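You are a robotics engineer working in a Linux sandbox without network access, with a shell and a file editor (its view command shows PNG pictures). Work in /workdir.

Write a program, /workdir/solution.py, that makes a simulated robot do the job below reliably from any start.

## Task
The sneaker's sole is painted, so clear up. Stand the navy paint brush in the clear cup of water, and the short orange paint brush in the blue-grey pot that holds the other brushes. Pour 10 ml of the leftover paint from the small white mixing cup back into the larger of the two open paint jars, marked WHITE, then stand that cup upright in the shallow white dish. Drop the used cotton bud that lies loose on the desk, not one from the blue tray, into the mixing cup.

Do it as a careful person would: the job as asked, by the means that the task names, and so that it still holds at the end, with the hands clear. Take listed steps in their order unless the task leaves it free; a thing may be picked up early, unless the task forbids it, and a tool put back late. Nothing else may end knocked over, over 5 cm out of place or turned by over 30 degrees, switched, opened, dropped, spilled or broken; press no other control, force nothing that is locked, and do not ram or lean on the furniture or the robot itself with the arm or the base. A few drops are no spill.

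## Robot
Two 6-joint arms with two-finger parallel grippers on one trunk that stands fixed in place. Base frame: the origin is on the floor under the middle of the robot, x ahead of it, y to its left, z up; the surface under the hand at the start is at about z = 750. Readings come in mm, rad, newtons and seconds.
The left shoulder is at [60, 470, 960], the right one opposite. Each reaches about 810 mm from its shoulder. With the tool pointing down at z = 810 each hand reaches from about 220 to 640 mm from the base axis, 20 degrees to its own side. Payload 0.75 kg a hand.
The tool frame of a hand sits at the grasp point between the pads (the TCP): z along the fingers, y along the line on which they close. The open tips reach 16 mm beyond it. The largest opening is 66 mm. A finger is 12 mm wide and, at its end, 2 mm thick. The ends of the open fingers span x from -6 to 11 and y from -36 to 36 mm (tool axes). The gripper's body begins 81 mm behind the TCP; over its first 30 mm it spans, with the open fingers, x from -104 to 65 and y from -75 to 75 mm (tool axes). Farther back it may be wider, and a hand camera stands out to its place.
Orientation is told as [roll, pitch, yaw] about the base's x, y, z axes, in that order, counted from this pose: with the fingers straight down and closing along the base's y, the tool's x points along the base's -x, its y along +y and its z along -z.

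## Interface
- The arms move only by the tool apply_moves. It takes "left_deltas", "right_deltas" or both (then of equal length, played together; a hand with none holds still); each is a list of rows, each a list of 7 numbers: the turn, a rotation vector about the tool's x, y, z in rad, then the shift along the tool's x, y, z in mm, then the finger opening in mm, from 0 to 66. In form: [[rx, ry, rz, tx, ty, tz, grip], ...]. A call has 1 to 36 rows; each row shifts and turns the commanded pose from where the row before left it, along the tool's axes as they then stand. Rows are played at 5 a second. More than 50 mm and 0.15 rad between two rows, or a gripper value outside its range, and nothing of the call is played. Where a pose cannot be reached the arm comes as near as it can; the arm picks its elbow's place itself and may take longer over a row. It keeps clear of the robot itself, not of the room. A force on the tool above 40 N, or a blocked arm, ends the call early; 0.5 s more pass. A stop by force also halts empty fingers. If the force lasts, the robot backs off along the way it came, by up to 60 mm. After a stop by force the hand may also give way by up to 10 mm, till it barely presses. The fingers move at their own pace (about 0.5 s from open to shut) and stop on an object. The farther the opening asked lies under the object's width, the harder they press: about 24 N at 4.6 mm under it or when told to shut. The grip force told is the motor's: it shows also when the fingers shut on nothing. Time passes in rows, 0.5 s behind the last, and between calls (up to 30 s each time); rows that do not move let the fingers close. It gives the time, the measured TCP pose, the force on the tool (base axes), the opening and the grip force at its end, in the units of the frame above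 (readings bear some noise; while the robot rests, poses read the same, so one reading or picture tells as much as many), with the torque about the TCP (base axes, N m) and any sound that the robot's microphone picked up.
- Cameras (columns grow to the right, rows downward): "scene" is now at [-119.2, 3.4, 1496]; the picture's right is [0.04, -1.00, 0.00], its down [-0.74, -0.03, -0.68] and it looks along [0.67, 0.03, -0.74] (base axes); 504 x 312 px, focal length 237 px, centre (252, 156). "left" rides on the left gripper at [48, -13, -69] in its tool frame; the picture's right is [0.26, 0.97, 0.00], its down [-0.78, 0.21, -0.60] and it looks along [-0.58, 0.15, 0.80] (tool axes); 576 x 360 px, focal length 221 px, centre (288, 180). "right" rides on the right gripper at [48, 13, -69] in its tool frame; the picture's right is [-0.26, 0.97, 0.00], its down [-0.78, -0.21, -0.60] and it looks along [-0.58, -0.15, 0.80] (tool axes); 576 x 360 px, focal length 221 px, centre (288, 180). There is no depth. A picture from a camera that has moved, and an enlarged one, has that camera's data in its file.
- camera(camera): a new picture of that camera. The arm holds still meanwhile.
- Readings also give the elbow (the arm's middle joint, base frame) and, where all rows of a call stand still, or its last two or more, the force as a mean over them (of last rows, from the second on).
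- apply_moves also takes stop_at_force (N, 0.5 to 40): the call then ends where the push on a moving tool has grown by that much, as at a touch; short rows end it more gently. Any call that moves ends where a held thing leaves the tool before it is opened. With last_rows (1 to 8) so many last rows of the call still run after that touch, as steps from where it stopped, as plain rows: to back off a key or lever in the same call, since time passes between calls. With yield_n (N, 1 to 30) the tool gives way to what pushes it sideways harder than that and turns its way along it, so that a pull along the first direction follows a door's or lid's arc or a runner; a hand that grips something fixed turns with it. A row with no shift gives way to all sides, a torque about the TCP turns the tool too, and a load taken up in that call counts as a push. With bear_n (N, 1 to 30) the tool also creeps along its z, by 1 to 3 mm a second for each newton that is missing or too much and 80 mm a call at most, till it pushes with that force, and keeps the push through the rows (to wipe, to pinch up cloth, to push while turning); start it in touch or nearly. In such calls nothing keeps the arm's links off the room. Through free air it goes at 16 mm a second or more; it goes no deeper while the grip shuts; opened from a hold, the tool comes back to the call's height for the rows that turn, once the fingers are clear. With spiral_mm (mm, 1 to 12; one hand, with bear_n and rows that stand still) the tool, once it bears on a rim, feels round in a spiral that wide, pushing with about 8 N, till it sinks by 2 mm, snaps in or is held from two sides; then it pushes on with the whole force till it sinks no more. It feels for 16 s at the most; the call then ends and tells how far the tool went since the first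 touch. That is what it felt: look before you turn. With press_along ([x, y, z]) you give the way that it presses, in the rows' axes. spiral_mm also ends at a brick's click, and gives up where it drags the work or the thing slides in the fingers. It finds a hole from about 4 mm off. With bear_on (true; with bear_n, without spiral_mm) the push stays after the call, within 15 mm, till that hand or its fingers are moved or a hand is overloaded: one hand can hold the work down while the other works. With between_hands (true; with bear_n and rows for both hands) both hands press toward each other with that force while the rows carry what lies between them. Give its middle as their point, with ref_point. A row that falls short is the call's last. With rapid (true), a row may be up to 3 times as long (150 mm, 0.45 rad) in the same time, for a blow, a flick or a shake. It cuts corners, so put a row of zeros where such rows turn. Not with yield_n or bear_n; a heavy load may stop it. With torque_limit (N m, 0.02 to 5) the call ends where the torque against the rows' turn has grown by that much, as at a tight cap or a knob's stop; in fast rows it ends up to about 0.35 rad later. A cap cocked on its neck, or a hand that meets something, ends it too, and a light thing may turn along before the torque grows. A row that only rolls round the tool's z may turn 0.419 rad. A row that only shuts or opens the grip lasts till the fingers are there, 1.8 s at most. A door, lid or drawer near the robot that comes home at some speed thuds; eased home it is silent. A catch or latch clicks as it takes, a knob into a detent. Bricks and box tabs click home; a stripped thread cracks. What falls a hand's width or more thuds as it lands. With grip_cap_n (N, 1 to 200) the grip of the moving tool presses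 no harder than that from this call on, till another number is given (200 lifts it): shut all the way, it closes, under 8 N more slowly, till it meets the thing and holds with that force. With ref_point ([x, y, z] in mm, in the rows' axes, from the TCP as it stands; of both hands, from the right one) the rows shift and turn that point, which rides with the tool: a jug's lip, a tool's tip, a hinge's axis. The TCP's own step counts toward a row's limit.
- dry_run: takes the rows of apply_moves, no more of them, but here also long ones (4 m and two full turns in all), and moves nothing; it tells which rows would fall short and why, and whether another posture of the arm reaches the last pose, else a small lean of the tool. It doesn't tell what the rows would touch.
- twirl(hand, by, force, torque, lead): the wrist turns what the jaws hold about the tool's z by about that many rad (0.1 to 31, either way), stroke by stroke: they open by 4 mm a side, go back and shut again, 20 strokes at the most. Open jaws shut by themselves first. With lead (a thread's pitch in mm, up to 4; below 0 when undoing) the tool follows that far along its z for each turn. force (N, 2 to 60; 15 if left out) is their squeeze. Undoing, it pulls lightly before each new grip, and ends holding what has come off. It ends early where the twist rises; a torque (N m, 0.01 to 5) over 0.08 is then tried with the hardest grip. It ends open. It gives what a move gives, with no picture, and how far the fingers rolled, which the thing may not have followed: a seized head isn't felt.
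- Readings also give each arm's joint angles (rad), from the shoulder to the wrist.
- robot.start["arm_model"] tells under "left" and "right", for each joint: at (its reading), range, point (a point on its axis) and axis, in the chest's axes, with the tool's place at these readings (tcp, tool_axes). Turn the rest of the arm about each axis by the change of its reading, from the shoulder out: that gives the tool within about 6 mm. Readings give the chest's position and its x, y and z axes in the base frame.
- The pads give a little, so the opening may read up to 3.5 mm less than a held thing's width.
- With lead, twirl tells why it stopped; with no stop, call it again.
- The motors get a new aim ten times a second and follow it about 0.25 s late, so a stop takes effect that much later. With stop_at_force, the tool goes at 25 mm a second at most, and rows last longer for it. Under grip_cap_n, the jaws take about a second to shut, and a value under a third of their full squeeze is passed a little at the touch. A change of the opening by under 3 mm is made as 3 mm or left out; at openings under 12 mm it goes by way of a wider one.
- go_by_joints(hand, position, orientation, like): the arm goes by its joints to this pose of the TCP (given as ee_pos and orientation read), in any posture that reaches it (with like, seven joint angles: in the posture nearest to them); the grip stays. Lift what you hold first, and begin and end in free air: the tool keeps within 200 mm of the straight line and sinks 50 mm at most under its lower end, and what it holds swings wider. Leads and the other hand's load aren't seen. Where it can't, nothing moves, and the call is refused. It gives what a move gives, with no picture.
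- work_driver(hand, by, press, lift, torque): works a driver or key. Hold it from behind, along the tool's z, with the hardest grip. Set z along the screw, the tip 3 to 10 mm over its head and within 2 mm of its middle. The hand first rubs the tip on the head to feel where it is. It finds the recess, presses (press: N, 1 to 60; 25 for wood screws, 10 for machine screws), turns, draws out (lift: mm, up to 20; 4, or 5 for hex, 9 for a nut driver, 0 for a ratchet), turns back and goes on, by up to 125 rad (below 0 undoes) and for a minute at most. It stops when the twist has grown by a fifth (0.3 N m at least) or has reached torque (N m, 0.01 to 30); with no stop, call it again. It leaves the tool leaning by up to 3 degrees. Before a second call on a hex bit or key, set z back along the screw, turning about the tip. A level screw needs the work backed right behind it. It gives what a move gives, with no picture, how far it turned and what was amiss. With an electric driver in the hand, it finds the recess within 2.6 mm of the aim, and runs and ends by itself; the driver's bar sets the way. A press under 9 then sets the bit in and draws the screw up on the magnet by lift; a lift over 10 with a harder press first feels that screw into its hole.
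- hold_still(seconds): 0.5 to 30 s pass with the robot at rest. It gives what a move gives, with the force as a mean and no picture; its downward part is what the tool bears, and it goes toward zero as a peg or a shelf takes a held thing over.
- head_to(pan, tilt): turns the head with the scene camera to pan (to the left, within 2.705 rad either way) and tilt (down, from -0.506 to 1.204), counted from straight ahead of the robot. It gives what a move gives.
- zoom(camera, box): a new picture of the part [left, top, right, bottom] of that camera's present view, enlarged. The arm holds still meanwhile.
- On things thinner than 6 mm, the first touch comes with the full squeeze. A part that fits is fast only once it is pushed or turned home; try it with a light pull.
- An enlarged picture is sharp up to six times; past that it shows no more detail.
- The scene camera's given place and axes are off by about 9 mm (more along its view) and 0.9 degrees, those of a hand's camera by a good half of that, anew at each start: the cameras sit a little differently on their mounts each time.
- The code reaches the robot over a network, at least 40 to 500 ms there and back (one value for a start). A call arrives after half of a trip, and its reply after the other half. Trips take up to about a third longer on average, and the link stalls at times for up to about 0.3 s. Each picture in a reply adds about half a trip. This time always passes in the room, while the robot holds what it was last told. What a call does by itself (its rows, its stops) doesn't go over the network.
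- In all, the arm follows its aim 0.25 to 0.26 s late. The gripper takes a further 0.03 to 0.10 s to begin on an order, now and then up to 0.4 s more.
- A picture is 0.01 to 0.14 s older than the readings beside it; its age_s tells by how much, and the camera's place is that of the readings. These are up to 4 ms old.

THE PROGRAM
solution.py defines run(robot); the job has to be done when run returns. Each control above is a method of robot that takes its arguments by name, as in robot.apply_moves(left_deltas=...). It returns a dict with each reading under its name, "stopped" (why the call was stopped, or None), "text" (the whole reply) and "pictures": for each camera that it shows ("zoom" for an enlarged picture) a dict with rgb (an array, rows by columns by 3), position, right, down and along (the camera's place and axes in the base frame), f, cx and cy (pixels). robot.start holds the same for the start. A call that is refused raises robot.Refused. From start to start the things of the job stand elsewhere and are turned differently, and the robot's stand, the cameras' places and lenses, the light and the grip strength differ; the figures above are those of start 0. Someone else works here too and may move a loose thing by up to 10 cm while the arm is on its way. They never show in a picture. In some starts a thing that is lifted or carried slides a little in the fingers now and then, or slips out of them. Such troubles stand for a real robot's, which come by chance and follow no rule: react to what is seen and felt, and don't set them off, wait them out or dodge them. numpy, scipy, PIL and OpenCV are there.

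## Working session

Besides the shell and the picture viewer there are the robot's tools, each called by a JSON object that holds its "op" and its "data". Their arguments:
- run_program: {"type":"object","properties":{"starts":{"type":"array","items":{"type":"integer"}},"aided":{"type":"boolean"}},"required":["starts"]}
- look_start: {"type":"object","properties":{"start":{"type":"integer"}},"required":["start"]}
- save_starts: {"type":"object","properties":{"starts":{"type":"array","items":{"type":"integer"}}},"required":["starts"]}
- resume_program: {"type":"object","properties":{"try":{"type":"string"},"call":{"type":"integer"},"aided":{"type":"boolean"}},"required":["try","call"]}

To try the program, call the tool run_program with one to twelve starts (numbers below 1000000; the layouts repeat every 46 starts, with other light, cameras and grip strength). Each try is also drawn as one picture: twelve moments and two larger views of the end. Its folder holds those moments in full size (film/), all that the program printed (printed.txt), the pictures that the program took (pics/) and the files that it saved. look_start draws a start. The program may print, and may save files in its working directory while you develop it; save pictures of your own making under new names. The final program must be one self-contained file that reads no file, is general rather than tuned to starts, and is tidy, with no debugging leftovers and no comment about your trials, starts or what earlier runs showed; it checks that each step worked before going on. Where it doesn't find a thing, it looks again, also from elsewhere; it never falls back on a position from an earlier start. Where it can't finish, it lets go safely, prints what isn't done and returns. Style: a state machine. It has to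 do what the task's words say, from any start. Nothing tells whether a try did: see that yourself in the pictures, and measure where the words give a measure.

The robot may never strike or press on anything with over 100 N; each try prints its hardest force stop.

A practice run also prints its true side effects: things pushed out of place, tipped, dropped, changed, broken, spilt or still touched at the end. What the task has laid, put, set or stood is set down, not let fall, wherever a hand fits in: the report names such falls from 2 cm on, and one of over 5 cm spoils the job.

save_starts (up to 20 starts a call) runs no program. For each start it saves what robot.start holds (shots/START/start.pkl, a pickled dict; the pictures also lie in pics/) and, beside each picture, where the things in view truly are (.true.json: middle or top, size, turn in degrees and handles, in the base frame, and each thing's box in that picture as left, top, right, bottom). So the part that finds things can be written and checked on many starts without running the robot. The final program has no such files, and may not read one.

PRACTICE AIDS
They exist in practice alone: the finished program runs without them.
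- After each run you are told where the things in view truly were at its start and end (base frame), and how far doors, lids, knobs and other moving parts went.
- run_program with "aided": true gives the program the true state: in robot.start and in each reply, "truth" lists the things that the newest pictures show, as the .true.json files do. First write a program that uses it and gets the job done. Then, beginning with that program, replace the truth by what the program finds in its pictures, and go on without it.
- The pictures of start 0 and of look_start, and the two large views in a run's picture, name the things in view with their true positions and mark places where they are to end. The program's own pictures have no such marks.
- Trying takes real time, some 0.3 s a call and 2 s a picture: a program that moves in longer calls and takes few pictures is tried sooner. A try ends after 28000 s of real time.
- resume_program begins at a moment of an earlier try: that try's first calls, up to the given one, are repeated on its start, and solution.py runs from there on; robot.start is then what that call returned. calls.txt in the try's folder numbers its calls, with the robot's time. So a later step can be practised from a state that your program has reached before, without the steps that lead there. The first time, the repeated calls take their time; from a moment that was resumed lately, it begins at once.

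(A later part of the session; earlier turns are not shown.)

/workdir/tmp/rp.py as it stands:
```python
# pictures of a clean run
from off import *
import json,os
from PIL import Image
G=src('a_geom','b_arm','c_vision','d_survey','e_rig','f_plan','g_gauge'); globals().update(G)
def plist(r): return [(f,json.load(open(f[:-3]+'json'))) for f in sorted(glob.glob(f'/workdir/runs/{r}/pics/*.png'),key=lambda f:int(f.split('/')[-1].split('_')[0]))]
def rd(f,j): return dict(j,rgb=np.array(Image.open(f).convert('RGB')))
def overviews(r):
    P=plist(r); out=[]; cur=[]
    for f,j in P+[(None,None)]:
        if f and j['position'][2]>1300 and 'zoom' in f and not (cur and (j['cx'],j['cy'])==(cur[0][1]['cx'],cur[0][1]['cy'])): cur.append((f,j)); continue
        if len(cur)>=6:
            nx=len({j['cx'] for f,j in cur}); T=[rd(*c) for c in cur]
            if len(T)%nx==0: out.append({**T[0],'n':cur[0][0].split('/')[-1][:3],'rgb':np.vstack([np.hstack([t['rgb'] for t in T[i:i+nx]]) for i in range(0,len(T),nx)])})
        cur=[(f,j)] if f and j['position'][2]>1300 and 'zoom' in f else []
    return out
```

```bash
cd /workdir && ls && wc -l src/*.py && cmp solution.py old/clean_033.py && echo same && cat tmp/t8.py
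```

```text
dev
mk
old
pics
py
runs
shots
solution.py
src
start0
tmp
   164 src/a_geom.py
   117 src/b_arm.py
   433 src/c_vision.py
   205 src/d_survey.py
   403 src/e_rig.py
   211 src/f_plan.py
   103 src/g_gauge.py
   561 src/h_job.py
  2197 total
same
from rp import *
R=[]
for d in sorted(glob.glob('/workdir/runs/0[23]*_start*/log.pkl')):
    r=d.split('/')[-2]
    if r[:3] in('026','027','028','034'): continue
    L=pickle.load(open(d,'rb'))
    for i,(n,k,o) in enumerate(L):
        N=o.get('note') or {}
        if not o.get('tag','').startswith('insert') or not N.get('held') or 'mosaic' not in N: continue
        (h,(name,H)),=N['held'].items(); th={t.name:t for t in(NAVY,ORANGE,BUD)}[name]
        j=i
        while L[j-1][0] in('zoom','camera'): j-=1
        T={t['name']:t for e in L[j:i+1] for t in e[2].get('truth') or []}
        if TN[name] not in T: continue
        tool=N['tools'][h]; e=np.array(T[TN[name]]['centre'])-place(tool@H,[0,0,th.level]); q=inverse(h,tool)
        R.append((r,name[:4],h[0],q,tool[2,2],e,e@tool[:3,:3],L[j][0],tool,H))
pickle.dump(R,open('/workdir/tmp/ins.pkl','wb'))
E=np.array([np.linalg.norm(x[5]) for x in R]); print(len(R),np.percentile(E,[10,50,90,100]))
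for x in sorted(R,key=lambda x:-np.linalg.norm(x[5]))[:16]: print(x[0],x[1],x[2],x[7][0],x[3].round(1),'%.2f'%x[4],x[5].round(),x[6].round())
```

```bash
cd /workdir && cat src/h_job.py
```

```text
# ---------------------------------------------------------------------------- the job

DOSE = 10.0              # ml
TILT_PER_ML = 2.6 * DEG  # by which the cup is tipped further for more paint
TRIES = 8                # mishaps after which a chore is given up
LEAST_SCORE = {NAVY: 0.42, ORANGE: 0.42, BUD: 0.75}   # other long edges can pass for a stick


class Job:
    """The state machine: each state is a method that gives the next one."""

    def __init__(self, robot):
        self.robot, self.rig = robot, Rig(robot)
        self.planner = Planner(self.rig)
        self.chores, self.undone = list(CHORES), []
        self.on_desk = [*CAPS, POT, GLASS, NAVY, ORANGE, CUP, JAR, DISH]   # what the head looks for
        self.overview, self.calibrated = None, []
        self.hints = {}              # thing: where it was last, if it has been looked for at all
        self.grasp, self.relaying = None, False
        self.offered = False         # whether a brush that has left the hand may be in its vessel
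        self.way_out = None          # a hand and the pose by which it leaves a tight place
        self.doubtful = []           # vessels that have been found but not yet looked into
        self.refuted = []            # things and places where they were not to be had
        self.sights = {}             # vessel: close pictures of it, posed in its own frame
        self.levels = {}             # vessel: the height of its paint before any is poured
        self.tilts, self.poured = [], False
        self.mishaps = self.relays = 0

    def run(self):
        state = self.wake
        while state:
            try:
                state = state()
            except (Trouble, self.robot.Refused, ValueError) as trouble:   # the last is a fit that broke down
                print(f"trouble: {trouble}")
                if isinstance(trouble, Missing):
                    self.refuted.append((trouble.thing, self.survey.spot(trouble.thing)))
                    self.forget(trouble.thing)
                self.mishaps += 1
                state = self.recover if self.mishaps < 2 * TRIES else self.stop if self.rig.held else None
        for words in self.undone + [chore.words for chore in self.chores]:
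            print(f"not done: {words}")

    @property
    def survey(self):
        return self.rig.survey

    @property
    def chore(self):
        return self.chores[0]

    # -------- finding things

    def wake(self):
        for hand, arm in self.rig.arms.items():
            arm.go_afresh(PARKED[hand])
        self.robot.head_to(pan=0, tilt=0.95)
        self.rig.wide = View(self.robot.camera(camera="scene")["pictures"]["scene"])
        return self.look_over

    def look_over(self):
        """With the arms out of the way, the head finds whatever is not where it was."""
        rig, survey = self.rig, self.survey
        for hand in SIDE:
            rig.park(hand)
        shot, view = rig.head_view(WORK_AREA)
        lost = [thing for thing in self.on_desk if thing not in survey.marks
                or not trace(view, thing, lying_at(survey.state(thing)), 3.0).clear]
        for thing in lost:
            self.forget(thing)
        for pale in (False, True, False):   # what is found corrects the camera's pose for the next round
            for thing in lost:
                if (thing.colour == "white") == pale and thing not in survey.marks:
                    self.locate(view, thing, find(view, thing, WORK_AREA))
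            survey.absorb(shot, [view], lost)
        rig.clutter = clutter_columns(view)
        for thing in survey.marks:
            if isinstance(thing, Round):
                rig.clutter = outside(rig.clutter, survey.state(thing), thing.girth + 12)
        if POT in lost:
            rig.standing[POT] = ANY_BRUSHES
        self.overview = view
        return self.choose

    def forget(self, thing):
        if thing in self.survey.marks:
            self.hints[thing] = [self.survey.state(thing)[:2]]
            del self.survey.marks[thing]

    def locate(self, view, thing, candidates):
        """Marks a thing at the first of these places that shows it clearly and that no other thing takes.

        A place that has been refuted comes last, and after a second time not at all.
        """
        others = [(self.survey.spot(other), other.girth) for other in self.survey.marks if isinstance(other, Round)]

        def refusals(state):
            return sum(other is thing and np.linalg.norm(state[:2] - spot[:2]) < 25 for other, spot in self.refuted)

        for score, state in sorted(candidates, key=lambda candidate: refusals(candidate[1])):
            free = refusals(state) < 2 and all(np.linalg.norm(state[:2] - spot[:2]) > girth for spot, girth in others)
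            if free and score > LEAST_SCORE.get(thing, -1) and trace(view, thing, lying_at(state), 4.0).clear:
                self.survey.mark(thing, state)
                if thing not in CAPS:
                    self.rig.unseen = outside(self.rig.unseen, state, 150)
                if thing in (GLASS, CUP, JAR, DISH) and thing not in self.doubtful:
                    self.doubtful.append(thing)
                return True
        return False

    def calibrate(self, hand):
        spots = sorted((self.survey.spot(thing, 30) for thing in self.survey.marks),
                       key=lambda spot: np.linalg.norm(spot[:2] - [380, 150 * SIDE[hand]]))
        if len(spots) < 4:
            raise Trouble("the head makes out too little on the desk")
        first = self.mishaps % min(3, len(spots) - 3)   # each new attempt looks elsewhere
        self.rig.calibrate(hand, np.mean(spots[first:first + 4], 0))
        self.calibrated.append(hand)
        return self.look_over

    def examine(self, vessel):
        """Looks into a vessel from three sides, with the arm that will work there, and measures the cup's paint."""
        rig, views = self.rig, []
        hand = nearer_hand(self.survey.spot(POT if vessel is GLASS else JAR) if {POT, JAR} <= set(self.survey.marks)
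                           else self.survey.spot(vessel))
        rig.arms[hand].grip = OPEN
        for turn, distance in ((0, 190), (-55, 140), (55, 140)):
            spot = self.survey.spot(vessel, vessel.height - 10)
            rig.travel(hand, rig.viewpoint(hand, spot, turn * DEG, 15 * DEG, distance + 0.5 * (vessel.height - 45)))
            try:
                views.append(self.survey.around(vessel, rig.close_up(hand, vessel)[1]))
            except Missing:
                continue
        if not views:
            raise Missing(vessel)
        self.sights[vessel] = views
        if vessel is CUP and not self.tilts:
            self.levels[CUP] = paint_height(views, CUP)
        return self.choose

    def search(self, thing):
        """Looks for a thing with the hands' cameras, all over the desk if need be.

        Where it is suspected they look from three sides, since the desk's glare may hide it from one.
        """
        rig, last = self.rig, self.hints.setdefault(thing, [])

        def closer(places):
            return [(middle[:2], 70, turn) for middle in places for turn in (0, 60, -60)]

        suspects = find(rig.mask_things(self.overview), thing, WORK_AREA)[:3]
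        sweep = sorted(np.column_stack(combinations((280, 420, 560), range(-450, 451, 150))),
                       key=lambda middle: np.linalg.norm(middle - (last or [WORK_AREA.middle])[0]))
        looks = closer([state for score, state in suspects if thing is not BUD or score > 0.65] + last)
        looks += [(middle, 115, 0) for middle in sweep]
        while looks:
            middle, half, turn = looks.pop(0)
            spot, area = np.r_[middle, DESK], Area(middle, (half, half))
            hand, turn = nearer_hand(spot), turn + (0, 20, -20)[self.mishaps % 3]
            rig.arms[hand].grip = OPEN
            try:
                pose = rig.viewpoint(hand, spot, turn * DEG, -10 * DEG, 165 + half)
            except Trouble:
                continue
            rig.travel(hand, pose)
            view = rig.mask_things(rig.look(hand, detail=area.corners(0))[-1 if thing is BUD else 0])
            candidates = find(view, thing, area)
            if self.locate(view, thing, candidates):
                return self.choose
            if half > 100 and thing is BUD:
                looks = closer([state for _, state in candidates[:1]]) + looks
        if thing is BUD and self.chore.thing is not BUD:
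            return self.choose
        self.refuted.clear()
        self.mishaps += TRIES // 3 + 1
        raise Trouble(f"the {thing.name} is nowhere to be seen")

    def sticks_in(self, hand, vessel, thing, end):
        """Looks into a vessel, from several sides if need be; gives balls round the sticks of this kind in it."""
        rig = self.rig
        rig.arms[hand].grip = OPEN
        for turn, tilt in ((0, 0), (60, -15), (-60, -15), (30, 15)):
            spot = self.survey.spot(vessel, vessel.height)
            rig.travel(hand, rig.viewpoint(hand, spot, turn * DEG, tilt * DEG, 100 + 1.3 * vessel.height))
            whole, close = rig.close_up(hand, vessel, 2.2)
            desk = whole.desk_colour(Area(spot, (150, 150)))
            sticks = leaning_sticks(self.survey.around(vessel, close), desk, vessel, thing, end)
            found = [balls for clarity, balls in sticks if clarity > 0.45]
            if found:
                return np.vstack(found)
        return NO_LOAD

    def inspect_pot(self):
        self.rig.standing[POT] = self.sticks_in(nearer_hand(self.survey.spot(POT)), POT, OTHER_BRUSH, -1)
        return self.choose

    # -------- choosing and picking up

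    def choose(self):
        rig = self.rig
        if not self.chores:
            return None
        if self.mishaps >= TRIES:
            return self.lay_down if rig.held else self.give_up
        for hand in SIDE:
            if hand not in self.calibrated:
                return partial(self.calibrate, hand)
        while self.doubtful and not rig.held:
            vessel = self.doubtful.pop()
            if vessel in self.survey.marks:
                return partial(self.examine, vessel)
        chore = self.chore
        pouring = chore.thing is CUP and not self.poured
        if self.offered and not rig.held and chore.vessel in self.survey.marks:
            return self.verify_stick
        for thing in [chore.vessel] + [JAR] * pouring + [chore.thing] * (not rig.held):
            if thing not in self.survey.marks:
                return self.lay_down if rig.held else partial(self.search, thing)
        if POT in self.survey.marks and rig.standing[POT] is ANY_BRUSHES:
            if not rig.held:
                return self.inspect_pot
            if chore.vessel is POT:
                return self.lay_down
        if rig.held:
            return self.delivery()
        if BUD not in self.hints:
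            return partial(self.search, BUD)
        if pouring and CUP not in self.levels:
            return partial(self.examine, CUP)
        if chore.thing is NAVY and BUD in self.survey.marks:
            self.planner.reserve(CHORES[-1])
        cost, self.grasp = self.planner.best_grasp(chore, True, pouring)
        self.relaying = False
        if cost > 14 + 10 * self.relays:
            least, grasp = self.planner.best_grasp(chore)
            if cost - least > 10 and self.relays < 2:
                self.grasp, self.relaying = grasp, True
        if self.grasp is None:
            raise Missing(chore.thing, "cannot be taken")
        return self.pick

    def delivery(self):
        if self.relaying:
            return self.lay_down
        if isinstance(self.chore.thing, Stick):
            return self.insert
        return self.stand_cup if self.poured else self.pour

    def pick(self):
        rig, thing, grasp = self.rig, self.chore.thing, self.grasp
        hand, arm = grasp.hand, rig.arms[grasp.hand]

        def taking(height):
            return shifted(lying_at(self.survey.state(thing)) @ grasp.tool, height * UP)

        arm.grip, planned = OPEN, taking(APPROACH)
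        rig.travel(hand, planned, within=3)
        rig.look(hand, thing)
        if gap(planned, taking(APPROACH))[0] > 10:
            self.mishaps += 1
            return self.choose
        self.way_out = hand, taking(APPROACH + 15)
        arm.set_grip(grasp.opening)
        rig.slide(hand, taking(22), within=2.5)
        if isinstance(thing, Stick):
            rig.slide(hand, taking(7), 6)
            arm.touch_down()
            if abs(grasp.tool[2, 1]) > 0.1:   # the lower finger of a banked hand rises as it closes
                arm.set_grip(grasp.opening - 12)
                arm.touch_down()
            arm.set_grip(0, grip_cap_n=6)
            arm.set_grip(0, grip_cap_n=200)
        else:
            rig.slide(hand, taking(1), 6, within=2.5)
            arm.set_grip(0, grip_cap_n=10)
        rig.held[hand] = thing, grasp.hold
        tucked = PLATFORM_EDGE + 18 - place(lying_at(self.survey.state(thing)), hull(thing))[:, 0].min()
        self.forget(thing)
        if thing in self.on_desk:
            self.on_desk.remove(thing)
        if tucked > 0:
            self.way_out = hand, shifted(self.way_out[1], tucked * AHEAD)
            rig.slide(hand, shifted(rig.tool(hand), 14 * UP), 6)
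            rig.slide(hand, shifted(rig.tool(hand), tucked * AHEAD), 6)
        self.leave()
        self.check_hold(rig.picture(hand)[1])
        return self.delivery()

    def leave(self):
        if self.way_out:
            (hand, pose), self.way_out = self.way_out, None
            self.rig.slide(hand, pose, 9)

    def check_hold(self, view, head=None):
        """Makes sure that the thing is in the hand, and finds how it sits there; tells how far its foot has shifted.

        For a stick that takes the head's picture as well.
        """
        rig, hand = self.rig, self.grasp.hand
        (thing, hold), width = rig.held[hand], rig.arms[hand].width
        views = [view.posed(self.survey.mount(hand))]
        views[0].clear = np.ones_like(view.clear)
        if thing is not CUP:
            rig.mask_fingers(hand, views[0], width)
        if head:
            views.append(head.posed(np.linalg.inv(rig.tool(hand)) @ head.pose))
        clarity, found = fit_hold(views, thing, hold)
        if width < (40 if thing is CUP else 1.5):
            self.let_go(OPEN)
            raise Trouble(f"the {thing.name} is not in the hand")
        foot = np.zeros(3) if thing is CUP else thing.axis(self.grasp.end * thing.length / 2)
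        shift = np.linalg.norm(place(found, foot) - place(hold, foot))
        watched = head and views[1].sees(place(found, thing.outline()[0])).mean() > 0.4
        if clarity < 0.4 or not (thing is CUP or watched and shift > 7):
            return 0.0
        rig.held[hand] = thing, found
        return shift

    def let_go(self, opening):
        """Opens the fingers; the thing counts as lying on the desk till it is seen in its vessel."""
        hand = self.grasp.hand
        thing = self.rig.held.pop(hand)[0]
        if thing is not BUD:
            self.on_desk.append(thing)
        self.rig.arms[hand].set_grip(opening)

    # -------- delivering sticks

    def watch(self, vessel, thing):
        """The head's picture of a vessel and of the stick over it; the vessel must not be gone."""
        spot = self.survey.spot(vessel)
        view = self.rig.head_view(Area(spot, (60, 60)), vessel.height + 0.7 * thing.length)[1]
        seen = trace(view, vessel, lying_at(self.survey.state(vessel)), 5.0)
        if seen.shown > 0.4 and seen.quality < 0.55:
            raise Trouble(f"the {vessel.name} does not show where it was")
        return view

    def insert(self):
        rig, chore, hand = self.rig, self.chore, self.grasp.hand
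        self.offered = chore.thing is not BUD
        for _ in range(4):
            hold = rig.held[hand][1]
            poses = self.planner.insertion(hand, chore, hold, self.grasp.end)[1]
            if poses is None:
                return self.lay_down
            over, low = poses
            rig.travel(hand, over, within=4)
            if not self.check_hold(rig.look(hand)[0], self.watch(chore.vessel, chore.thing)):
                break
        else:
            raise Trouble(f"the {chore.thing.name} keeps shifting in the fingers")
        self.way_out = hand, over
        rig.slide(hand, low, 8, within=4)
        self.watch(chore.vessel, chore.thing)
        self.let_go(AJAR + 8)
        rig.arms[hand].rest(1.0)
        self.way_out = hand, shifted(low, -55 * low[:3, 2])
        self.leave()
        if chore.thing is NAVY:
            top = heading(bearing(-(low @ hold)[:3, 0]))
            rig.standing[GLASS] = rod(5 * UP - 23 * top, 171 * UP + 87 * top, 12)
        return self.verify_stick

    def verify_stick(self):
        rig, chore = self.rig, self.chore
        found = self.sticks_in(self.grasp.hand, chore.vessel, chore.thing, self.grasp.end)
        self.offered = False
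        if not len(found):
            raise Trouble(f"the {chore.thing.name} does not show in the {chore.vessel.name}")
        self.forget(chore.thing)
        rig.standing[chore.vessel] = np.vstack([found, rig.standing[POT]]) if chore.vessel is POT else found
        return self.next_chore

    # -------- pouring

    def approach(self, vessel, plan):
        """Brings the cup to where its hand sees the vessel over the lip; gives the direction and that pose."""
        rig, hand = self.rig, self.grasp.hand
        way = plan(hand, rig.held[hand][1])[1]
        if way is None:
            raise Trouble(f"the cup cannot be brought to the {vessel.name}")
        yaw, ready = way
        self.leave()
        rig.travel(hand, upright(ready) @ np.linalg.inv(rig.held[hand][1]))
        self.way_out = hand, rig.tool(hand)
        self.check_hold(rig.picture(hand)[1])
        self.carry([ready], 12, 4)
        return yaw, ready, self.look_past_cup(vessel)

    def look_past_cup(self, vessel):
        whole, close = self.rig.close_up(self.grasp.hand, vessel, 4.0)
        self.check_hold(whole)
        return self.survey.around(vessel, close)

    def carry(self, cups, step, within=None, slack=0.25 * DEG):
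        """Moves the held cup through these poses."""
        rig, hand = self.rig, self.grasp.hand
        tools = [rig.tool(hand), *(np.array(cups) @ np.linalg.inv(rig.held[hand][1]))]
        path = [q for start, end in itertools.pairwise(tools) for q in rig.straight(hand, start, end)]
        rig.arms[hand].follow(paced(hand, path, step), slack)
        if within:
            rig.arms[hand].settle(path[-1], within)

    def cup_tilt(self):
        hand = self.grasp.hand
        return np.arccos((self.rig.tool(hand) @ self.rig.held[hand][1])[2, 2])

    def pour(self):
        """Tips the cup over the jar to a tilt at which just the rest should stay in it, and measures the dose."""
        rig, hand = self.rig, self.grasp.hand
        if not self.tilts:
            self.tilts.append(dosing_tilt(self.levels[CUP]))
        wanted = self.tilts[-1]
        yaw, ready, view = self.approach(JAR, self.planner.pour)
        if JAR not in self.levels:
            self.levels[JAR] = paint_height([view, *self.sights.get(JAR, [])], JAR)

        def arc(tilt, back=0.0):
            return tipped(JAR, self.survey.spot(JAR), yaw, tilt, back)

        tilts = np.linspace(READY, wanted - 1.5 * DEG, 9)
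        self.carry([arc(tilts[0], 30), arc(tilts[2], 20)], 12, 3)
        self.look_past_cup(JAR)
        self.carry([arc(tilts[2])], 8, 3)
        self.carry([arc(tilt) for tilt in tilts[3:]], 10)
        for _ in range(3):
            self.check_hold(rig.picture(hand)[1])
            if self.cup_tilt() > wanted - 0.7 * DEG:
                break
            self.carry([arc(wanted)], 10, slack=0.6 * DEG)
        rig.arms[hand].rest(5)
        self.carry([arc(tilt) for tilt in tilts[-2:2:-1]], 14)
        rig.arms[hand].rest(5)   # for the last drop on the lip
        self.carry([*map(arc, tilts[2::-1]), ready], 14, 4)
        level = paint_height([self.look_past_cup(JAR)], JAR)
        dose = JAR.volume(self.levels[JAR], level)
        if dose < 0.93 * DOSE and level < JAR.height - 4 and len(self.tilts) < 4:
            self.tilts.append(wanted + TILT_PER_ML * min(DOSE - dose, 2.5))
            return self.pour
        print(f"by its level the jar has got {dose:.1f} ml")
        if abs(dose - DOSE) > 0.2 * DOSE:
            self.undone.append(f"pour just {DOSE:.0f} ml of paint back")
        self.poured, self.mishaps = True, 0
        self.leave()
        return self.stand_cup

    def stand_cup(self):
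        rig, hand = self.rig, self.grasp.hand
        yaw = self.approach(DISH, self.planner.setting)[0]
        spot = self.survey.spot(DISH)
        self.carry([frame(rot_z(yaw), spot + 50 * UP)], 12, 3)
        self.way_out = hand, rig.tool(hand)
        self.check_hold(rig.picture(hand)[1])
        self.carry([frame(rot_z(yaw), spot + 20 * UP)], 8, 2)
        toe = place(np.linalg.inv(rig.held[hand][1]), finger_corners(52, 1))[:, 2].min()
        self.carry([frame(rot_z(yaw), spot + max(DISH.bore[0][0] - 0.5, DISH.height + 5 - toe) * UP)], 4)
        self.let_go(59)
        rig.slide(hand, shifted(rig.tool(hand), 12 * UP), 6)
        rig.arms[hand].grip = OPEN
        self.survey.mark(CUP_IN_DISH, self.survey.state(DISH))
        self.way_out = hand, shifted(rig.tool(hand), 45 * UP)
        self.leave()
        return self.verify_cup

    def verify_cup(self):
        """Sees, from several sides if need be, that the cup stands in the dish."""
        rig, hand, survey = self.rig, self.grasp.hand, self.survey
        spot, floor = survey.spot(DISH), DISH.bore[0][0]
        for turn in (0, 60, -60):
            rig.travel(hand, rig.viewpoint(hand, spot + 40 * UP, turn * DEG, 3 * DEG, 150))
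            view = rig.look(hand, detail=spot + hull(CUP_IN_DISH) * [1.3, 1.3, 1.1])[1]
            cup = trace(view, CUP_IN_DISH, lying_at(survey.state(DISH)), 8.0)
            view.hide(survey.spot(CUP_IN_DISH, floor) + hull(CUP), 1)
            if cup.clear and trace(view, DISH, lying_at(survey.state(DISH)), 5.0).clear:
                break
        else:
            del survey.marks[CUP_IN_DISH]
            raise Trouble("the cup does not show in the dish")
        del survey.marks[DISH]
        self.on_desk[self.on_desk.index(DISH)] = CUP_IN_DISH
        return self.next_chore

    # -------- going on

    def lay_down(self):
        """Lays the thing on a free place of the desk, from where it is easier to take."""
        rig, hand = self.rig, self.grasp.hand
        thing, hold = rig.held[hand]
        state = self.planner.laying(self.grasp, self.chore, hold)[1]
        if state is None:
            raise Trouble(f"there is no place to lay the {thing.name} down")
        low = lying_at(state) @ np.linalg.inv(hold)
        rig.travel(hand, shifted(low, APPROACH * UP), within=4)
        rig.look(hand)
        self.way_out = hand, shifted(low, (APPROACH + 15) * UP)
        rig.slide(hand, shifted(low, 12 * UP), 8, within=3)
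        rig.slide(hand, shifted(low, (thing is not CUP) * 2 * UP), 4)
        self.let_go(self.grasp.opening)
        self.survey.mark(thing, state)
        self.relays, self.offered = self.relays + 1, False
        self.leave()
        if thing in (NAVY, ORANGE):   # in full view it shows best which way round it lies
            self.forget(thing)
        return self.look_over

    def stop(self):
        """Lowers what is still in the hand as far as there is room, lets go of it and draws back."""
        rig, hand = self.rig, self.grasp.hand
        start, obstacles, load = rig.tool(hand), rig.obstacles(), rig.load(hand)
        low = start
        while rig.clearance(hand, rig.joints(hand, low), obstacles, load=load) > 5 \
                and (place(low, load[:, :3])[:, 2] - load[:, 3]).min() > DESK + 3:
            low = shifted(low, -4 * UP)
        try:
            rig.slide(hand, low, 8)
        finally:
            self.let_go(self.grasp.opening)
        rig.slide(hand, start)

    def next_chore(self):
        thing = self.chores.pop(0).thing
        if thing in self.on_desk and thing not in self.survey.marks:
            self.on_desk.remove(thing)
        self.rig.shunned.clear()
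        self.mishaps, self.relays, self.offered = 0, 0, False
        return self.look_over

    def give_up(self):
        self.undone.append(self.chore.words)
        if self.chore.thing is CUP:   # the bud must not end in paint that is still to go back
            self.undone.append(self.chores.pop().words)
        return self.next_chore

    def recover(self):
        """Gets clear, sees whether the thing is still in the hand, and takes stock of the desk."""
        rig = self.rig
        rig.shunned += [rig.tool(hand) for hand in SIDE if not rig.is_parked(hand)]
        for hand, arm in rig.arms.items():
            if arm.grip == 0 and hand not in rig.held:
                arm.set_grip(self.grasp.opening)
        self.leave()
        for hand in list(rig.held):
            self.check_hold(rig.picture(hand)[1])
        if self.chores and self.chore.thing is BUD:
            self.forget(BUD)
        return self.look_over


def dosing_tilt(level):
    """The tilt at which nearly the dose has run out of a cup that was filled to this height."""
    return (74.2 + 3.1 * (21.3 - level)) * DEG


def nearer_hand(spot):
    return "left" if spot[1] > 0 else "right"


def run(robot):
    Job(robot).run()
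```

```bash
cd /workdir && cat src/c_vision.py
```

```text
# ---------------------------------------------------------------------------- the things

@dataclass(frozen=True)
class Round:
    """A thing that is known by a level circle: a bright rim `band` wide, or a dark disc if that is 0."""
    name: str
    radius: float
    level: float
    band: float
    colour: str
    girth: float
    height: float
    bore: tuple = ()   # heights and inner radii, from the floor to the rim

    def inner_radius(self, height):
        return np.interp(height, *zip(*self.bore))

    def volume(self, low, high):
        """The ml that fit in between two heights."""
        return np.pi * (self.inner_radius(np.linspace(low, high, 20)) ** 2).mean() * (high - low) / 1000

    def outline(self):
        """Points on the circle, the direction across it and the width of the band there."""
        across = heading(np.arange(32) * np.pi / 16)
        return self.radius * across + self.level * UP, across, np.full(32, self.band)


@dataclass(frozen=True)
class Stick:
    """A long thing lying along its own x, known by its shaft from `tail` to `neck`."""
    name: str
    length: float
    tail: float
    neck: float
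    thick: float
    colour: str

    @property
    def level(self):
        return self.thick / 2

    def axis(self, along):
        return np.multiply.outer(along, AHEAD) + self.level * UP

    def widths(self, along):
        if self.colour == "white":
            return np.where(np.abs(along) > 25, self.thick, 2.6)
        share = (along - self.tail) / (self.neck - self.tail)
        return np.interp(share, [0, 0.4, 0.75, 1], [3.6, 6.0, self.thick, 6.0])

    def outline(self):
        """Points along the shaft and, unless it is as pale as the desk, at its ends, where the band's width is 0."""
        along, ends = np.linspace(self.tail + 5, self.neck - 5, 24), 4 * (self.colour != "white")
        points = self.axis(np.r_[along, [self.tail] * ends, [self.neck] * ends]) - 0.5 * UP
        across = np.array([[0.0, 1, 0]] * 24 + [[-1, 0, 0]] * ends + [[1, 0, 0]] * ends)
        return points, across, np.r_[self.widths(along), np.zeros(2 * ends)]


CUP = Round("mixing cup", 26.3, 45.3, 1.4, "white", 27, 45.3, ((2, 19.6), (21.3, 21.7), (45.3, 25.7)))
JAR = Round("white paint jar", 18.75, 42.3, 1.8, "white", 21, 42.3, ((31.3, 19.9), (31.7, 18.3), (42.3, 18.1)))
DISH = Round("white dish", 34.8, 29, 2.2, "white", 36, 29, ((7.5, 20), (29, 33.7)))
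CUP_IN_DISH = Round("cup in the dish", 26.3, 52.8, 1.4, "white", 36, 52.8, ((9.5, 19.6), (28.8, 21.7), (52.8, 25.7)))
GLASS = Round("cup of water", 30.2, 59, 0, "water", 34, 85, ((5, 26), (85, 32.3)))
POT = Round("brush pot", 33.5, 100, 0, "slate", 38, 100, ((5, 31), (100, 33.5)))
CAPS = [Round(colour + " jar", 21.0, 44.2, 0, colour, 22, 45) for colour in ("yellow", "red", "green")]
NAVY = Stick("navy brush", 200, -100, 57.5, 7, "navy")
ORANGE = Stick("orange brush", 150, -75, 32.5, 7, "orange")
OTHER_BRUSH = Stick("brush in the pot", 190, -95, 45, 7, "warm")
BUD = Stick("cotton bud", 72, -35.5, 35.5, 5, "white")

HAS_COLOUR = {  # tests on the logarithm of red, green and blue against the desk's
    "white": lambda r, g, b: (g > -0.6) & (abs(r - g) < 0.07) & (abs(b - g) < 0.14),
    "water": lambda r, g, b: (-1.0 < g) & (g < -0.15) & (0.04 < g - r) & (g - r < 0.4) & (abs(b - g) < 0.12),
    "slate": lambda r, g, b: (g < -0.9) & (-0.1 < b - r) & (b - r < 0.7),
    "yellow": lambda r, g, b: (g > -0.6) & (g - b > 0.6),
    "red": lambda r, g, b: (r - g > 0.6) & (abs(g - b) < 0.4),
    "green": lambda r, g, b: (g - r > 0.35) & (g > b),
    "navy": lambda r, g, b: (g < -0.15) & (b > g),
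    "orange": lambda r, g, b: (r - b > 0.8) & (r - g > 0.27 * (r - b)) & (r - g < 0.6 * (r - b)),
    "warm": lambda r, g, b: r - b > 0.4,
}
CHANNEL = {  # weights of those logarithms under which a shaft or rim stands out, or a disc is dark
    "white": (0.33, 0.34, 0.33), "water": (0.6, 0.4, 0), "slate": (0.2, 0.4, 0.4), "yellow": (0, 0, 1),
    "red": (0, 0.5, 0.5), "green": (1, 0, 0), "navy": (-0.5, -0.5, 0), "orange": (0.5, 0, -1),
    "warm": (1, 0, -1),
}


def clear_contrast(thing):
    """The step in its channel that counts as a clear edge of this thing."""
    return {"white": 0.035, "water": 0.05}.get(thing.colour, 0.15)


# ---------------------------------------------------------------------------- pictures

class View:
    """A picture with its camera's pose (right, down, along) and a mask of what is not hidden."""

    def __init__(self, picture):
        self.rgb = np.asarray(picture["rgb"])
        self.f, self.centre = picture["f"], np.array([picture["cx"], picture["cy"]], float)
        self.pose = frame(np.column_stack([picture[k] for k in ("right", "down", "along")]), picture["position"])
        self.log = np.log(self.rgb.astype(np.float32) + 10)
        self.clear = np.ones(self.rgb.shape[:2], np.uint8)

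    def posed(self, pose):
        """The same picture with the camera's pose given in another frame."""
        other = copy.copy(self)
        other.pose = pose
        return other

    def project(self, points):
        """Pixel and depth of points in the base frame."""
        local = (np.asarray(points, float) - self.pose[:3, 3]) @ self.pose[:3, :3]
        depth = np.maximum(local[..., 2], 1.0)
        return self.centre + self.f * local[..., :2] / depth[..., None], depth

    def hide(self, points, margin):
        """Masks the convex body with these corners."""
        pixels, depth = self.project(points)
        polygon = cv2.convexHull(np.clip(pixels[depth > 1], -2e4, 2e4).astype(np.int32))
        if polygon is not None:
            cv2.fillConvexPoly(self.clear, polygon, 0)
            cv2.polylines(self.clear, [polygon], True, 0, int(2 * margin * self.f / depth.max()) + 1)

    def sees(self, points):
        pixels, depth = self.project(points)
        return (sample(self.clear, pixels, order=0, mode="constant") > 0) & (depth > 1)

    def colour(self, points):
        pixels = self.project(points)[0]
        return np.array([np.median(sample(self.log[..., k], pixels)) for k in range(3)])

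    def channel(self, colour):
        return self.log @ np.float32(CHANNEL[colour])

    def flatten(self, image, grid):
        """The picture as it lies on a grid's plane, and where it is known."""
        to_camera = np.linalg.inv(self.pose) @ grid.to_base
        lens = np.array([[self.f, 0, self.centre[0] - 0.5], [0, self.f, self.centre[1] - 0.5], [0, 0, 1]])
        warp, flags = lens @ to_camera[:3], cv2.INTER_LINEAR | cv2.WARP_INVERSE_MAP
        flat = cv2.warpPerspective(image, warp, grid.size, flags=flags, borderMode=cv2.BORDER_REPLICATE)
        known = cv2.warpPerspective(self.clear, warp, grid.size, flags=cv2.WARP_INVERSE_MAP) > 0
        columns, rows = np.arange(grid.size[0]), np.arange(grid.size[1])[:, None]
        return flat, known & (warp[2, 0] * columns + warp[2, 1] * rows + warp[2, 2] > 1)

    def desk_colour(self, area):
        flat, known = self.flatten(self.log, Grid(area.middle, DESK, area.half, 4))
        colours = flat[known] if known.sum() > 20 else self.log.reshape(-1, 3)
        order = np.argsort(colours.min(1))
        return np.median(colours[order[len(order) // 2:len(order) * 5 // 6]], 0)


class Grid:
    """Pixels `step` mm apart on a level plane; the columns run along `yaw`."""

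    def __init__(self, middle, z, half, step, yaw=0.0):
        self.size = tuple(2 * int(h / step) + 1 for h in half)
        axes = rot_z(yaw)[:, :2] * step
        corner = np.r_[middle[:2], z] - axes @ (np.array(self.size) // 2)
        self.to_base = np.vstack([np.column_stack([axes, corner]), [0, 0, 1]])

    def point(self, row, column):
        return (np.stack([column, row, np.ones_like(row)], -1) @ self.to_base.T)[..., :3]


@dataclass
class Area:
    middle: np.ndarray
    half: tuple

    def corners(self, height):
        ways = np.column_stack(combinations((1, -1), (1, -1), (0, 1)))
        return np.r_[self.middle[:2], DESK] + ways * [*self.half, height]

    def holds(self, points):
        return (np.abs(points[..., :2] - self.middle[:2]) <= self.half).all(-1)


WORK_AREA = Area(np.array([430.0, -20.0]), (235, 540))


def sample(image, pixels, order=1, mode="nearest"):
    return map_coordinates(image, [pixels[..., 1] - 0.5, pixels[..., 0] - 0.5], order=order, mode=mode)


def edge_field(image, contrast):
    """Edges as complex numbers: twice the gradient's angle, and a length that levels off at 1."""
    smooth = cv2.GaussianBlur(image, (0, 0), 0.7)
    slope = np.atleast_3d(cv2.Sobel(smooth, cv2.CV_32F, 1, 0) + 1j * cv2.Sobel(smooth, cv2.CV_32F, 0, 1)) / 8
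    return (slope ** 2).mean(2) / ((np.abs(slope) ** 2).mean(2) + (contrast / 2) ** 2)


def blurred(field, blur):
    return cv2.GaussianBlur(field.real, (0, 0), blur) + 1j * cv2.GaussianBlur(field.imag, (0, 0), blur)


def edge_votes(field, pixels, ahead):
    """How well the edges at these pixels run toward the pixels `ahead`, from -1 to 1."""
    way = (ahead - pixels) @ [1, 1j] + 1e-9
    return -(sample(field, pixels, mode="constant") * np.conj(way) / way).real


CLIMB_STEPS = np.array([np.zeros(6)] + [sign * row for sign in (1, -1) for row in [
    *np.eye(6), *(np.eye(6)[i] + way * np.eye(6)[j] for i in range(3) for j in range(3, 6) for way in (1, -1))]])


def best_climb(score, trials, fields, strides, apart):
    """The best score and change (turn, shift) that is reached uphill from the best few trials, field by field."""
    scores = np.concatenate([score(part, fields[0]) for part in np.array_split(trials, len(trials) // 500 + 1)])
    starts, results = [], []
    for trial in trials[np.argsort(-scores)[:200]]:
        if len(starts) < 6 and all(np.abs(trial - other).max() > apart for other in starts):
            starts.append(trial)
    for change in starts:
        for field, stride in zip(fields, strides):
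            for _ in range(15):
                values = score(change + stride * CLIMB_STEPS, field)
                change = change + stride * CLIMB_STEPS[values.argmax()]
                if values.argmax() == 0:
                    break
        results.append((values.max(), change))
    return max(results, key=lambda result: result[0])


def peaks(score, count, spacing):
    """Row and column of the best local maxima."""
    rows, columns = np.nonzero(score >= np.maximum(cv2.dilate(score, np.ones((spacing, spacing))), 1e-3))
    best = np.argsort(-score[rows, columns])[:count]
    return list(zip(rows[best], columns[best]))


def lying_at(state):
    """The frame(s) of a thing that is at x, y and turned by yaw."""
    return frame(rot_z(state[..., 2]), state * [1, 1, 0] + DESK * UP)


@dataclass
class Trace:
    """Where a picture shows a thing's outline: for each point found, a line through the picture."""
    points: np.ndarray    # in the thing's own frame
    normals: np.ndarray   # across the outline in the picture
    offsets: np.ndarray   # of that line from the picture's centre, in focal lengths
    sigmas: np.ndarray
    shown: float          # share of the outline that is in view
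    quality: float        # how clearly that share shows, 0 to 1
    shift: float          # mm between the outline and where it was expected

    @property
    def clear(self):
        return self.quality > 0.7 and self.shown > 0.3

    @property
    def missing(self):
        return self.quality < 0.7 and self.shown > 0.3


def trace(view, thing, pose, reach):
    """Follows a thing's outline in the picture, up to `reach` mm from where `pose` puts it."""
    own, across, widths = thing.outline()
    shown = view.sees(place(pose, own))
    if isinstance(thing, Round) and thing in CAPS:   # only against the desk is a cap's edge clear
        shown &= (across @ pose[:3, :3].T) @ unit(pose[:3, 3] + thing.level * UP - view.pose[:3, 3]) > -0.05
    if shown.sum() < 8:
        return Trace(own[:0], np.zeros((0, 2)), np.zeros(0), np.zeros(0), shown.mean(), 0.0, 0.0)
    own, across, widths = own[shown], across[shown], widths[shown]
    points = place(pose, own)
    pixels, depth = view.project(points)
    scale = view.f / depth
    tangents = unit(view.project(place(pose, own + 0.2 * np.cross(UP, across)))[0] - pixels)
    outward = view.project(place(pose, own + across))[0] - pixels
    normals = tangents[:, ::-1] * [1, -1]
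    normals *= np.sign((normals * outward).sum(1))[:, None]
    is_stick = isinstance(thing, Stick)
    half = np.maximum(0.9, widths / 2 * (scale if is_stick else (normals * outward).sum(1)))
    pitch = max(0.5, np.median(scale) * np.clip(reach / 25, 1 / 6, 1 / 3))
    farthest = int(reach * np.median(scale) / pitch)
    steps = np.arange(-farthest - farthest // 3 - 5, farthest + farthest // 3 + 6) * pitch
    spread = np.where(widths > 0, 1.0, 0.3 if is_stick else 1.0) * np.maximum(scale, 1)
    image = view.channel(thing.colour)

    def slopes(aside):
        spots = pixels[:, None] + (steps + aside[:, None])[..., None] * normals[:, None]
        profile = np.mean([sample(image, spots + (k * spread[:, None] * tangents)[:, None])
                           for k in (-1.4, -0.7, 0, 0.7, 1.4)], 0)
        return 3 * gaussian_filter1d(profile, 1.5, order=1, mode="nearest")

    rising, falling = slopes(-half * (widths > 0)), -slopes(half * (widths > 0))
    band = rising + falling
    if not is_stick:   # a rim that is wide enough to show both edges may be darker than what lies beside it
        either = np.maximum(rising, -0.6 * rising) + np.maximum(falling, -0.6 * falling)
        band = np.where(half[:, None] > 1.2, either, band)
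    response = np.where((widths > 0)[:, None], band / 2, falling if is_stick else rising) / clear_contrast(thing)
    clarity = np.tanh(cv2.dilate(response, np.ones((1, 3))).clip(0))
    bulge = own[:, 0] * (normals @ normals[0]) * (widths > 0) if is_stick else np.ones(len(own))
    whole, third = np.arange(-farthest, farthest + 1), np.arange(-(farthest // 3), farthest // 3 + 1)
    shifts = np.column_stack(combinations(whole, whole, third))   # in the picture, and a turn or a change of size
    lengths = np.linalg.norm(shifts * [1, 1, 3], axis=1)
    shifts, lengths = shifts[lengths <= farthest], lengths[lengths <= farthest]
    bins = np.rint(shifts @ np.vstack([normals.T, bulge / (np.abs(bulge).max() + 1e-9)])).astype(int) + len(steps) // 2
    rows = np.arange(len(own))
    best = ((clarity + 0.3 * np.tanh(response / 2))[rows, bins].mean(1) - 1e-3 * lengths).argmax()
    window = bins[best][:, None] + np.arange(-3, 4)
    top = window[rows, response[rows[:, None], window].argmax(1)]
    before, peak, after = (response[rows, top + k] for k in (-1, 0, 1))
    good = (peak > 0.4) & (peak >= before) & (peak >= after)
    moved = steps[top] + pitch * (before - after) / np.minimum(2 * (before - 2 * peak + after), -1e-9)
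    offsets = (((pixels - view.centre) * normals).sum(1) + moved) / view.f
    sigmas = np.hypot(0.5 / view.f, 0.4 / depth) * np.where(is_stick & (widths == 0), 2.5, 1)
    return Trace(own[good], normals[good], offsets[good], sigmas[good], shown.mean(),
                 clarity[rows, bins[best]].mean(), lengths[best] * pitch / np.median(scale))


def find_round(view, thing, area):
    """Places that show this round thing's circle and colour."""
    grid = Grid(area.middle, DESK + thing.level, np.add(area.half, thing.radius), 1.0)
    flat, known = view.flatten(view.log, grid)
    field = edge_field(flat @ np.float32(CHANNEL[thing.colour]), clear_contrast(thing)) * known
    span = np.arange(-int(thing.radius) - 3, int(thing.radius) + 4)
    spots = span + 1j * span[:, None]
    ring = np.exp(-0.5 * (np.abs(spots) - thing.radius) ** 2)
    ring = ring / ring.sum() * np.exp(2j * np.angle(spots))
    score = sum(cv2.filter2D(np.float32(part(field)), -1, np.float32(part(ring)), borderType=cv2.BORDER_CONSTANT)
                for part in (np.real, np.imag))
    desk, inside = view.desk_colour(area), spots[np.abs(spots) < 0.8 * thing.radius]
    found = []
    for row, column in peaks(score, 25, 9):
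        middle = grid.point(row, column)
        if area.holds(middle):
            rows = np.clip(row + inside.imag.astype(int), 0, flat.shape[0] - 1)
            columns = np.clip(column + inside.real.astype(int), 0, flat.shape[1] - 1)
            disc = flat[rows, columns][known[rows, columns]]
            if len(disc) > len(inside) / 2 and HAS_COLOUR[thing.colour](*(np.median(disc, 0) - desk)):
                found.append((score[row, column], np.r_[middle[:2], 0.0]))
    if thing is JAR:   # its lid shows the same ring, but no wall under it
        edges = blurred(edge_field(view.log, 0.06), 1)
        for index, (score, state) in enumerate(found):
            around = heading(bearing(view.pose[:2, 3] - state[:2]) + np.linspace(-1.3, 1.3, 16))
            foot = place(lying_at(state), 20.5 * np.stack([around, around + 0.01 * np.cross(UP, around)]))
            found[index] = (score + edge_votes(edges, *view.project(foot)[0]).mean(), state)
    return sorted(found, key=lambda candidate: -candidate[0])


def find_lines(area, level, step, turn, reach, rate):
    """The best lines in an area, as (score, state); `rate(grid)` scores those along a grid's rows."""
    found = []
    for yaw in np.arange(0, np.pi, turn):
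        grid = Grid(area.middle, DESK + level, np.abs(rot_z(yaw)[:2, :2]) @ area.half + reach, step, yaw)
        score = rate(grid)
        found += [(score[peak], np.r_[grid.point(*peak)[:2], yaw]) for peak in peaks(score, 6, 15)]
    apart = []
    for score, state in sorted(found, key=lambda candidate: -candidate[0]):
        if area.holds(state) and all(np.linalg.norm(state[:2] - other[:2]) > 30 for _, other in apart):
            apart.append((score, state))
    return apart


def beside(image, rows, columns=0):
    """The image moved by so many rows and columns, one way and the other."""
    return [np.roll(image, (way * rows, way * columns), (0, 1)) for way in (1, -1)]


def ridges(image, rows, slack=0.0):
    """How much brighter each pixel is than both of those so many rows away."""
    above, below = (image - other for other in beside(image, rows))
    return np.minimum((above + below) / 2, 3 * np.minimum(above, below) + slack)


def find_bud(view, area):
    """Places on the bare desk that show a fine line with a bright bulb at each end."""
    tint = view.log - view.desk_colour(area)
    image = np.dstack([view.channel("white"), np.float32((np.ptp(tint, axis=2) < 0.25) & (tint.min(2) > -0.8))])

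    def rate(grid):
        flat, known = view.flatten(image, grid)
        gray = cv2.GaussianBlur(flat[..., 0], (0, 0), 2.5, sigmaY=0.5)
        bright = cv2.dilate(np.tanh(ridges(gray, 4, 0.03) / 0.1), np.ones((3, 1)))
        fine = cv2.dilate(np.tanh((2 * gray - sum(beside(gray, 2))) / 0.12), np.ones((3, 1)))
        line, bare = cv2.blur(fine, (65, 1)), cv2.blur(flat[..., 1] * known, (81, 13))
        around = np.maximum(*beside(cv2.blur(fine, (15, 1)), 0, 47)) + np.maximum(*beside(line, 10))
        return ((np.minimum(*beside(bright, 0, 29)) + line) / 2 - 0.35 * around) * np.clip(4 * bare - 3, 0, 1)

    return [(score, state) for score, state in find_lines(area, BUD.level, 1.0, 4 * DEG, 55, rate) if score > 0.5]


def find_brush(view, thing, area):
    """Places that show a handle of this brush's colour; those off the bare desk count for less."""
    image = view.channel(thing.colour)
    if thing is NAVY:   # closes the gloss along the handle
        image = cv2.morphologyEx(image, cv2.MORPH_CLOSE, np.ones((3, 3)))

    def rate(grid):
        flat, known = view.flatten(image, grid)
        ridge = ridges(cv2.GaussianBlur(flat, (0, 0), 2.5, sigmaY=0.6), 4)
        return cv2.blur(np.clip(ridge / 0.5, -0.3, 1) * known, (int((thing.neck - thing.tail) / 1.5), 1))

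    found, desk = [], view.desk_colour(area)
    for score, line in find_lines(area, thing.level, 1.5, 2 * DEG, thing.length / 2, rate)[:8]:
        state = brush_state(view, image, thing, line)
        handle, aside = place(lying_at(state), thing.outline()[0]), 9 * heading(state[2] + np.pi / 2)
        handle = handle[view.sees(handle)]
        if len(handle):
            own, *flanks = (view.colour(handle + way * aside) - desk for way in (0, 1, -1))
            if HAS_COLOUR["navy" if thing is NAVY else "warm"](*own):
                found.append((score * (1 if np.min(flanks) > -0.8 else 0.5), state))
    return sorted(found, key=lambda candidate: -candidate[0])[:2]


def brush_state(view, image, thing, line):
    """Finds from its taper and its ferrule where along this line a brush lies, and which way round."""
    strip, known = view.flatten(np.dstack([image, view.channel("white")]),
                                Grid(line, DESK + thing.level, (170, 8), 0.5, line[2]))
    (flat, gray), (ground, light) = strip.transpose(2, 0, 1), np.minimum(strip[0], strip[-1]).T
    depth = np.median((flat - ground).max(0)[260:420])
    widths = 0.5 * np.clip(2 * (flat - ground) / max(depth, 0.1) - 0.5, 0, 1).sum(0)
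    dark = np.tanh((light - gray.min(0)) / 0.3)
    usable = known.all(0) & (np.maximum(flat[0], flat[-1]) < np.median(ground) + depth / 2) \
        & (light > np.percentile(light, 75) - 0.8)
    way, shift = combinations((1, -1), np.arange(-80.0, 81))
    own = way[:, None] * (np.linspace(-170, 170, len(widths)) - shift[:, None])
    errors = np.select([np.abs(own) > thing.length / 2, own < thing.neck],
                       [widths + dark, np.abs(widths - thing.widths(own))], np.abs(widths - 2) / 2 + 2 * (1 - dark))
    best = np.argmin(errors @ usable)
    return np.r_[line[:2] + shift[best] * heading(line[2])[:2], line[2] + (way[best] < 0) * np.pi]


def find(view, thing, area):
    """Places in the area where the picture may show the thing, as (score, state), best first."""
    if thing is BUD:
        return find_bud(view, area)
    return (find_round if isinstance(thing, Round) else find_brush)(view, thing, area)
```

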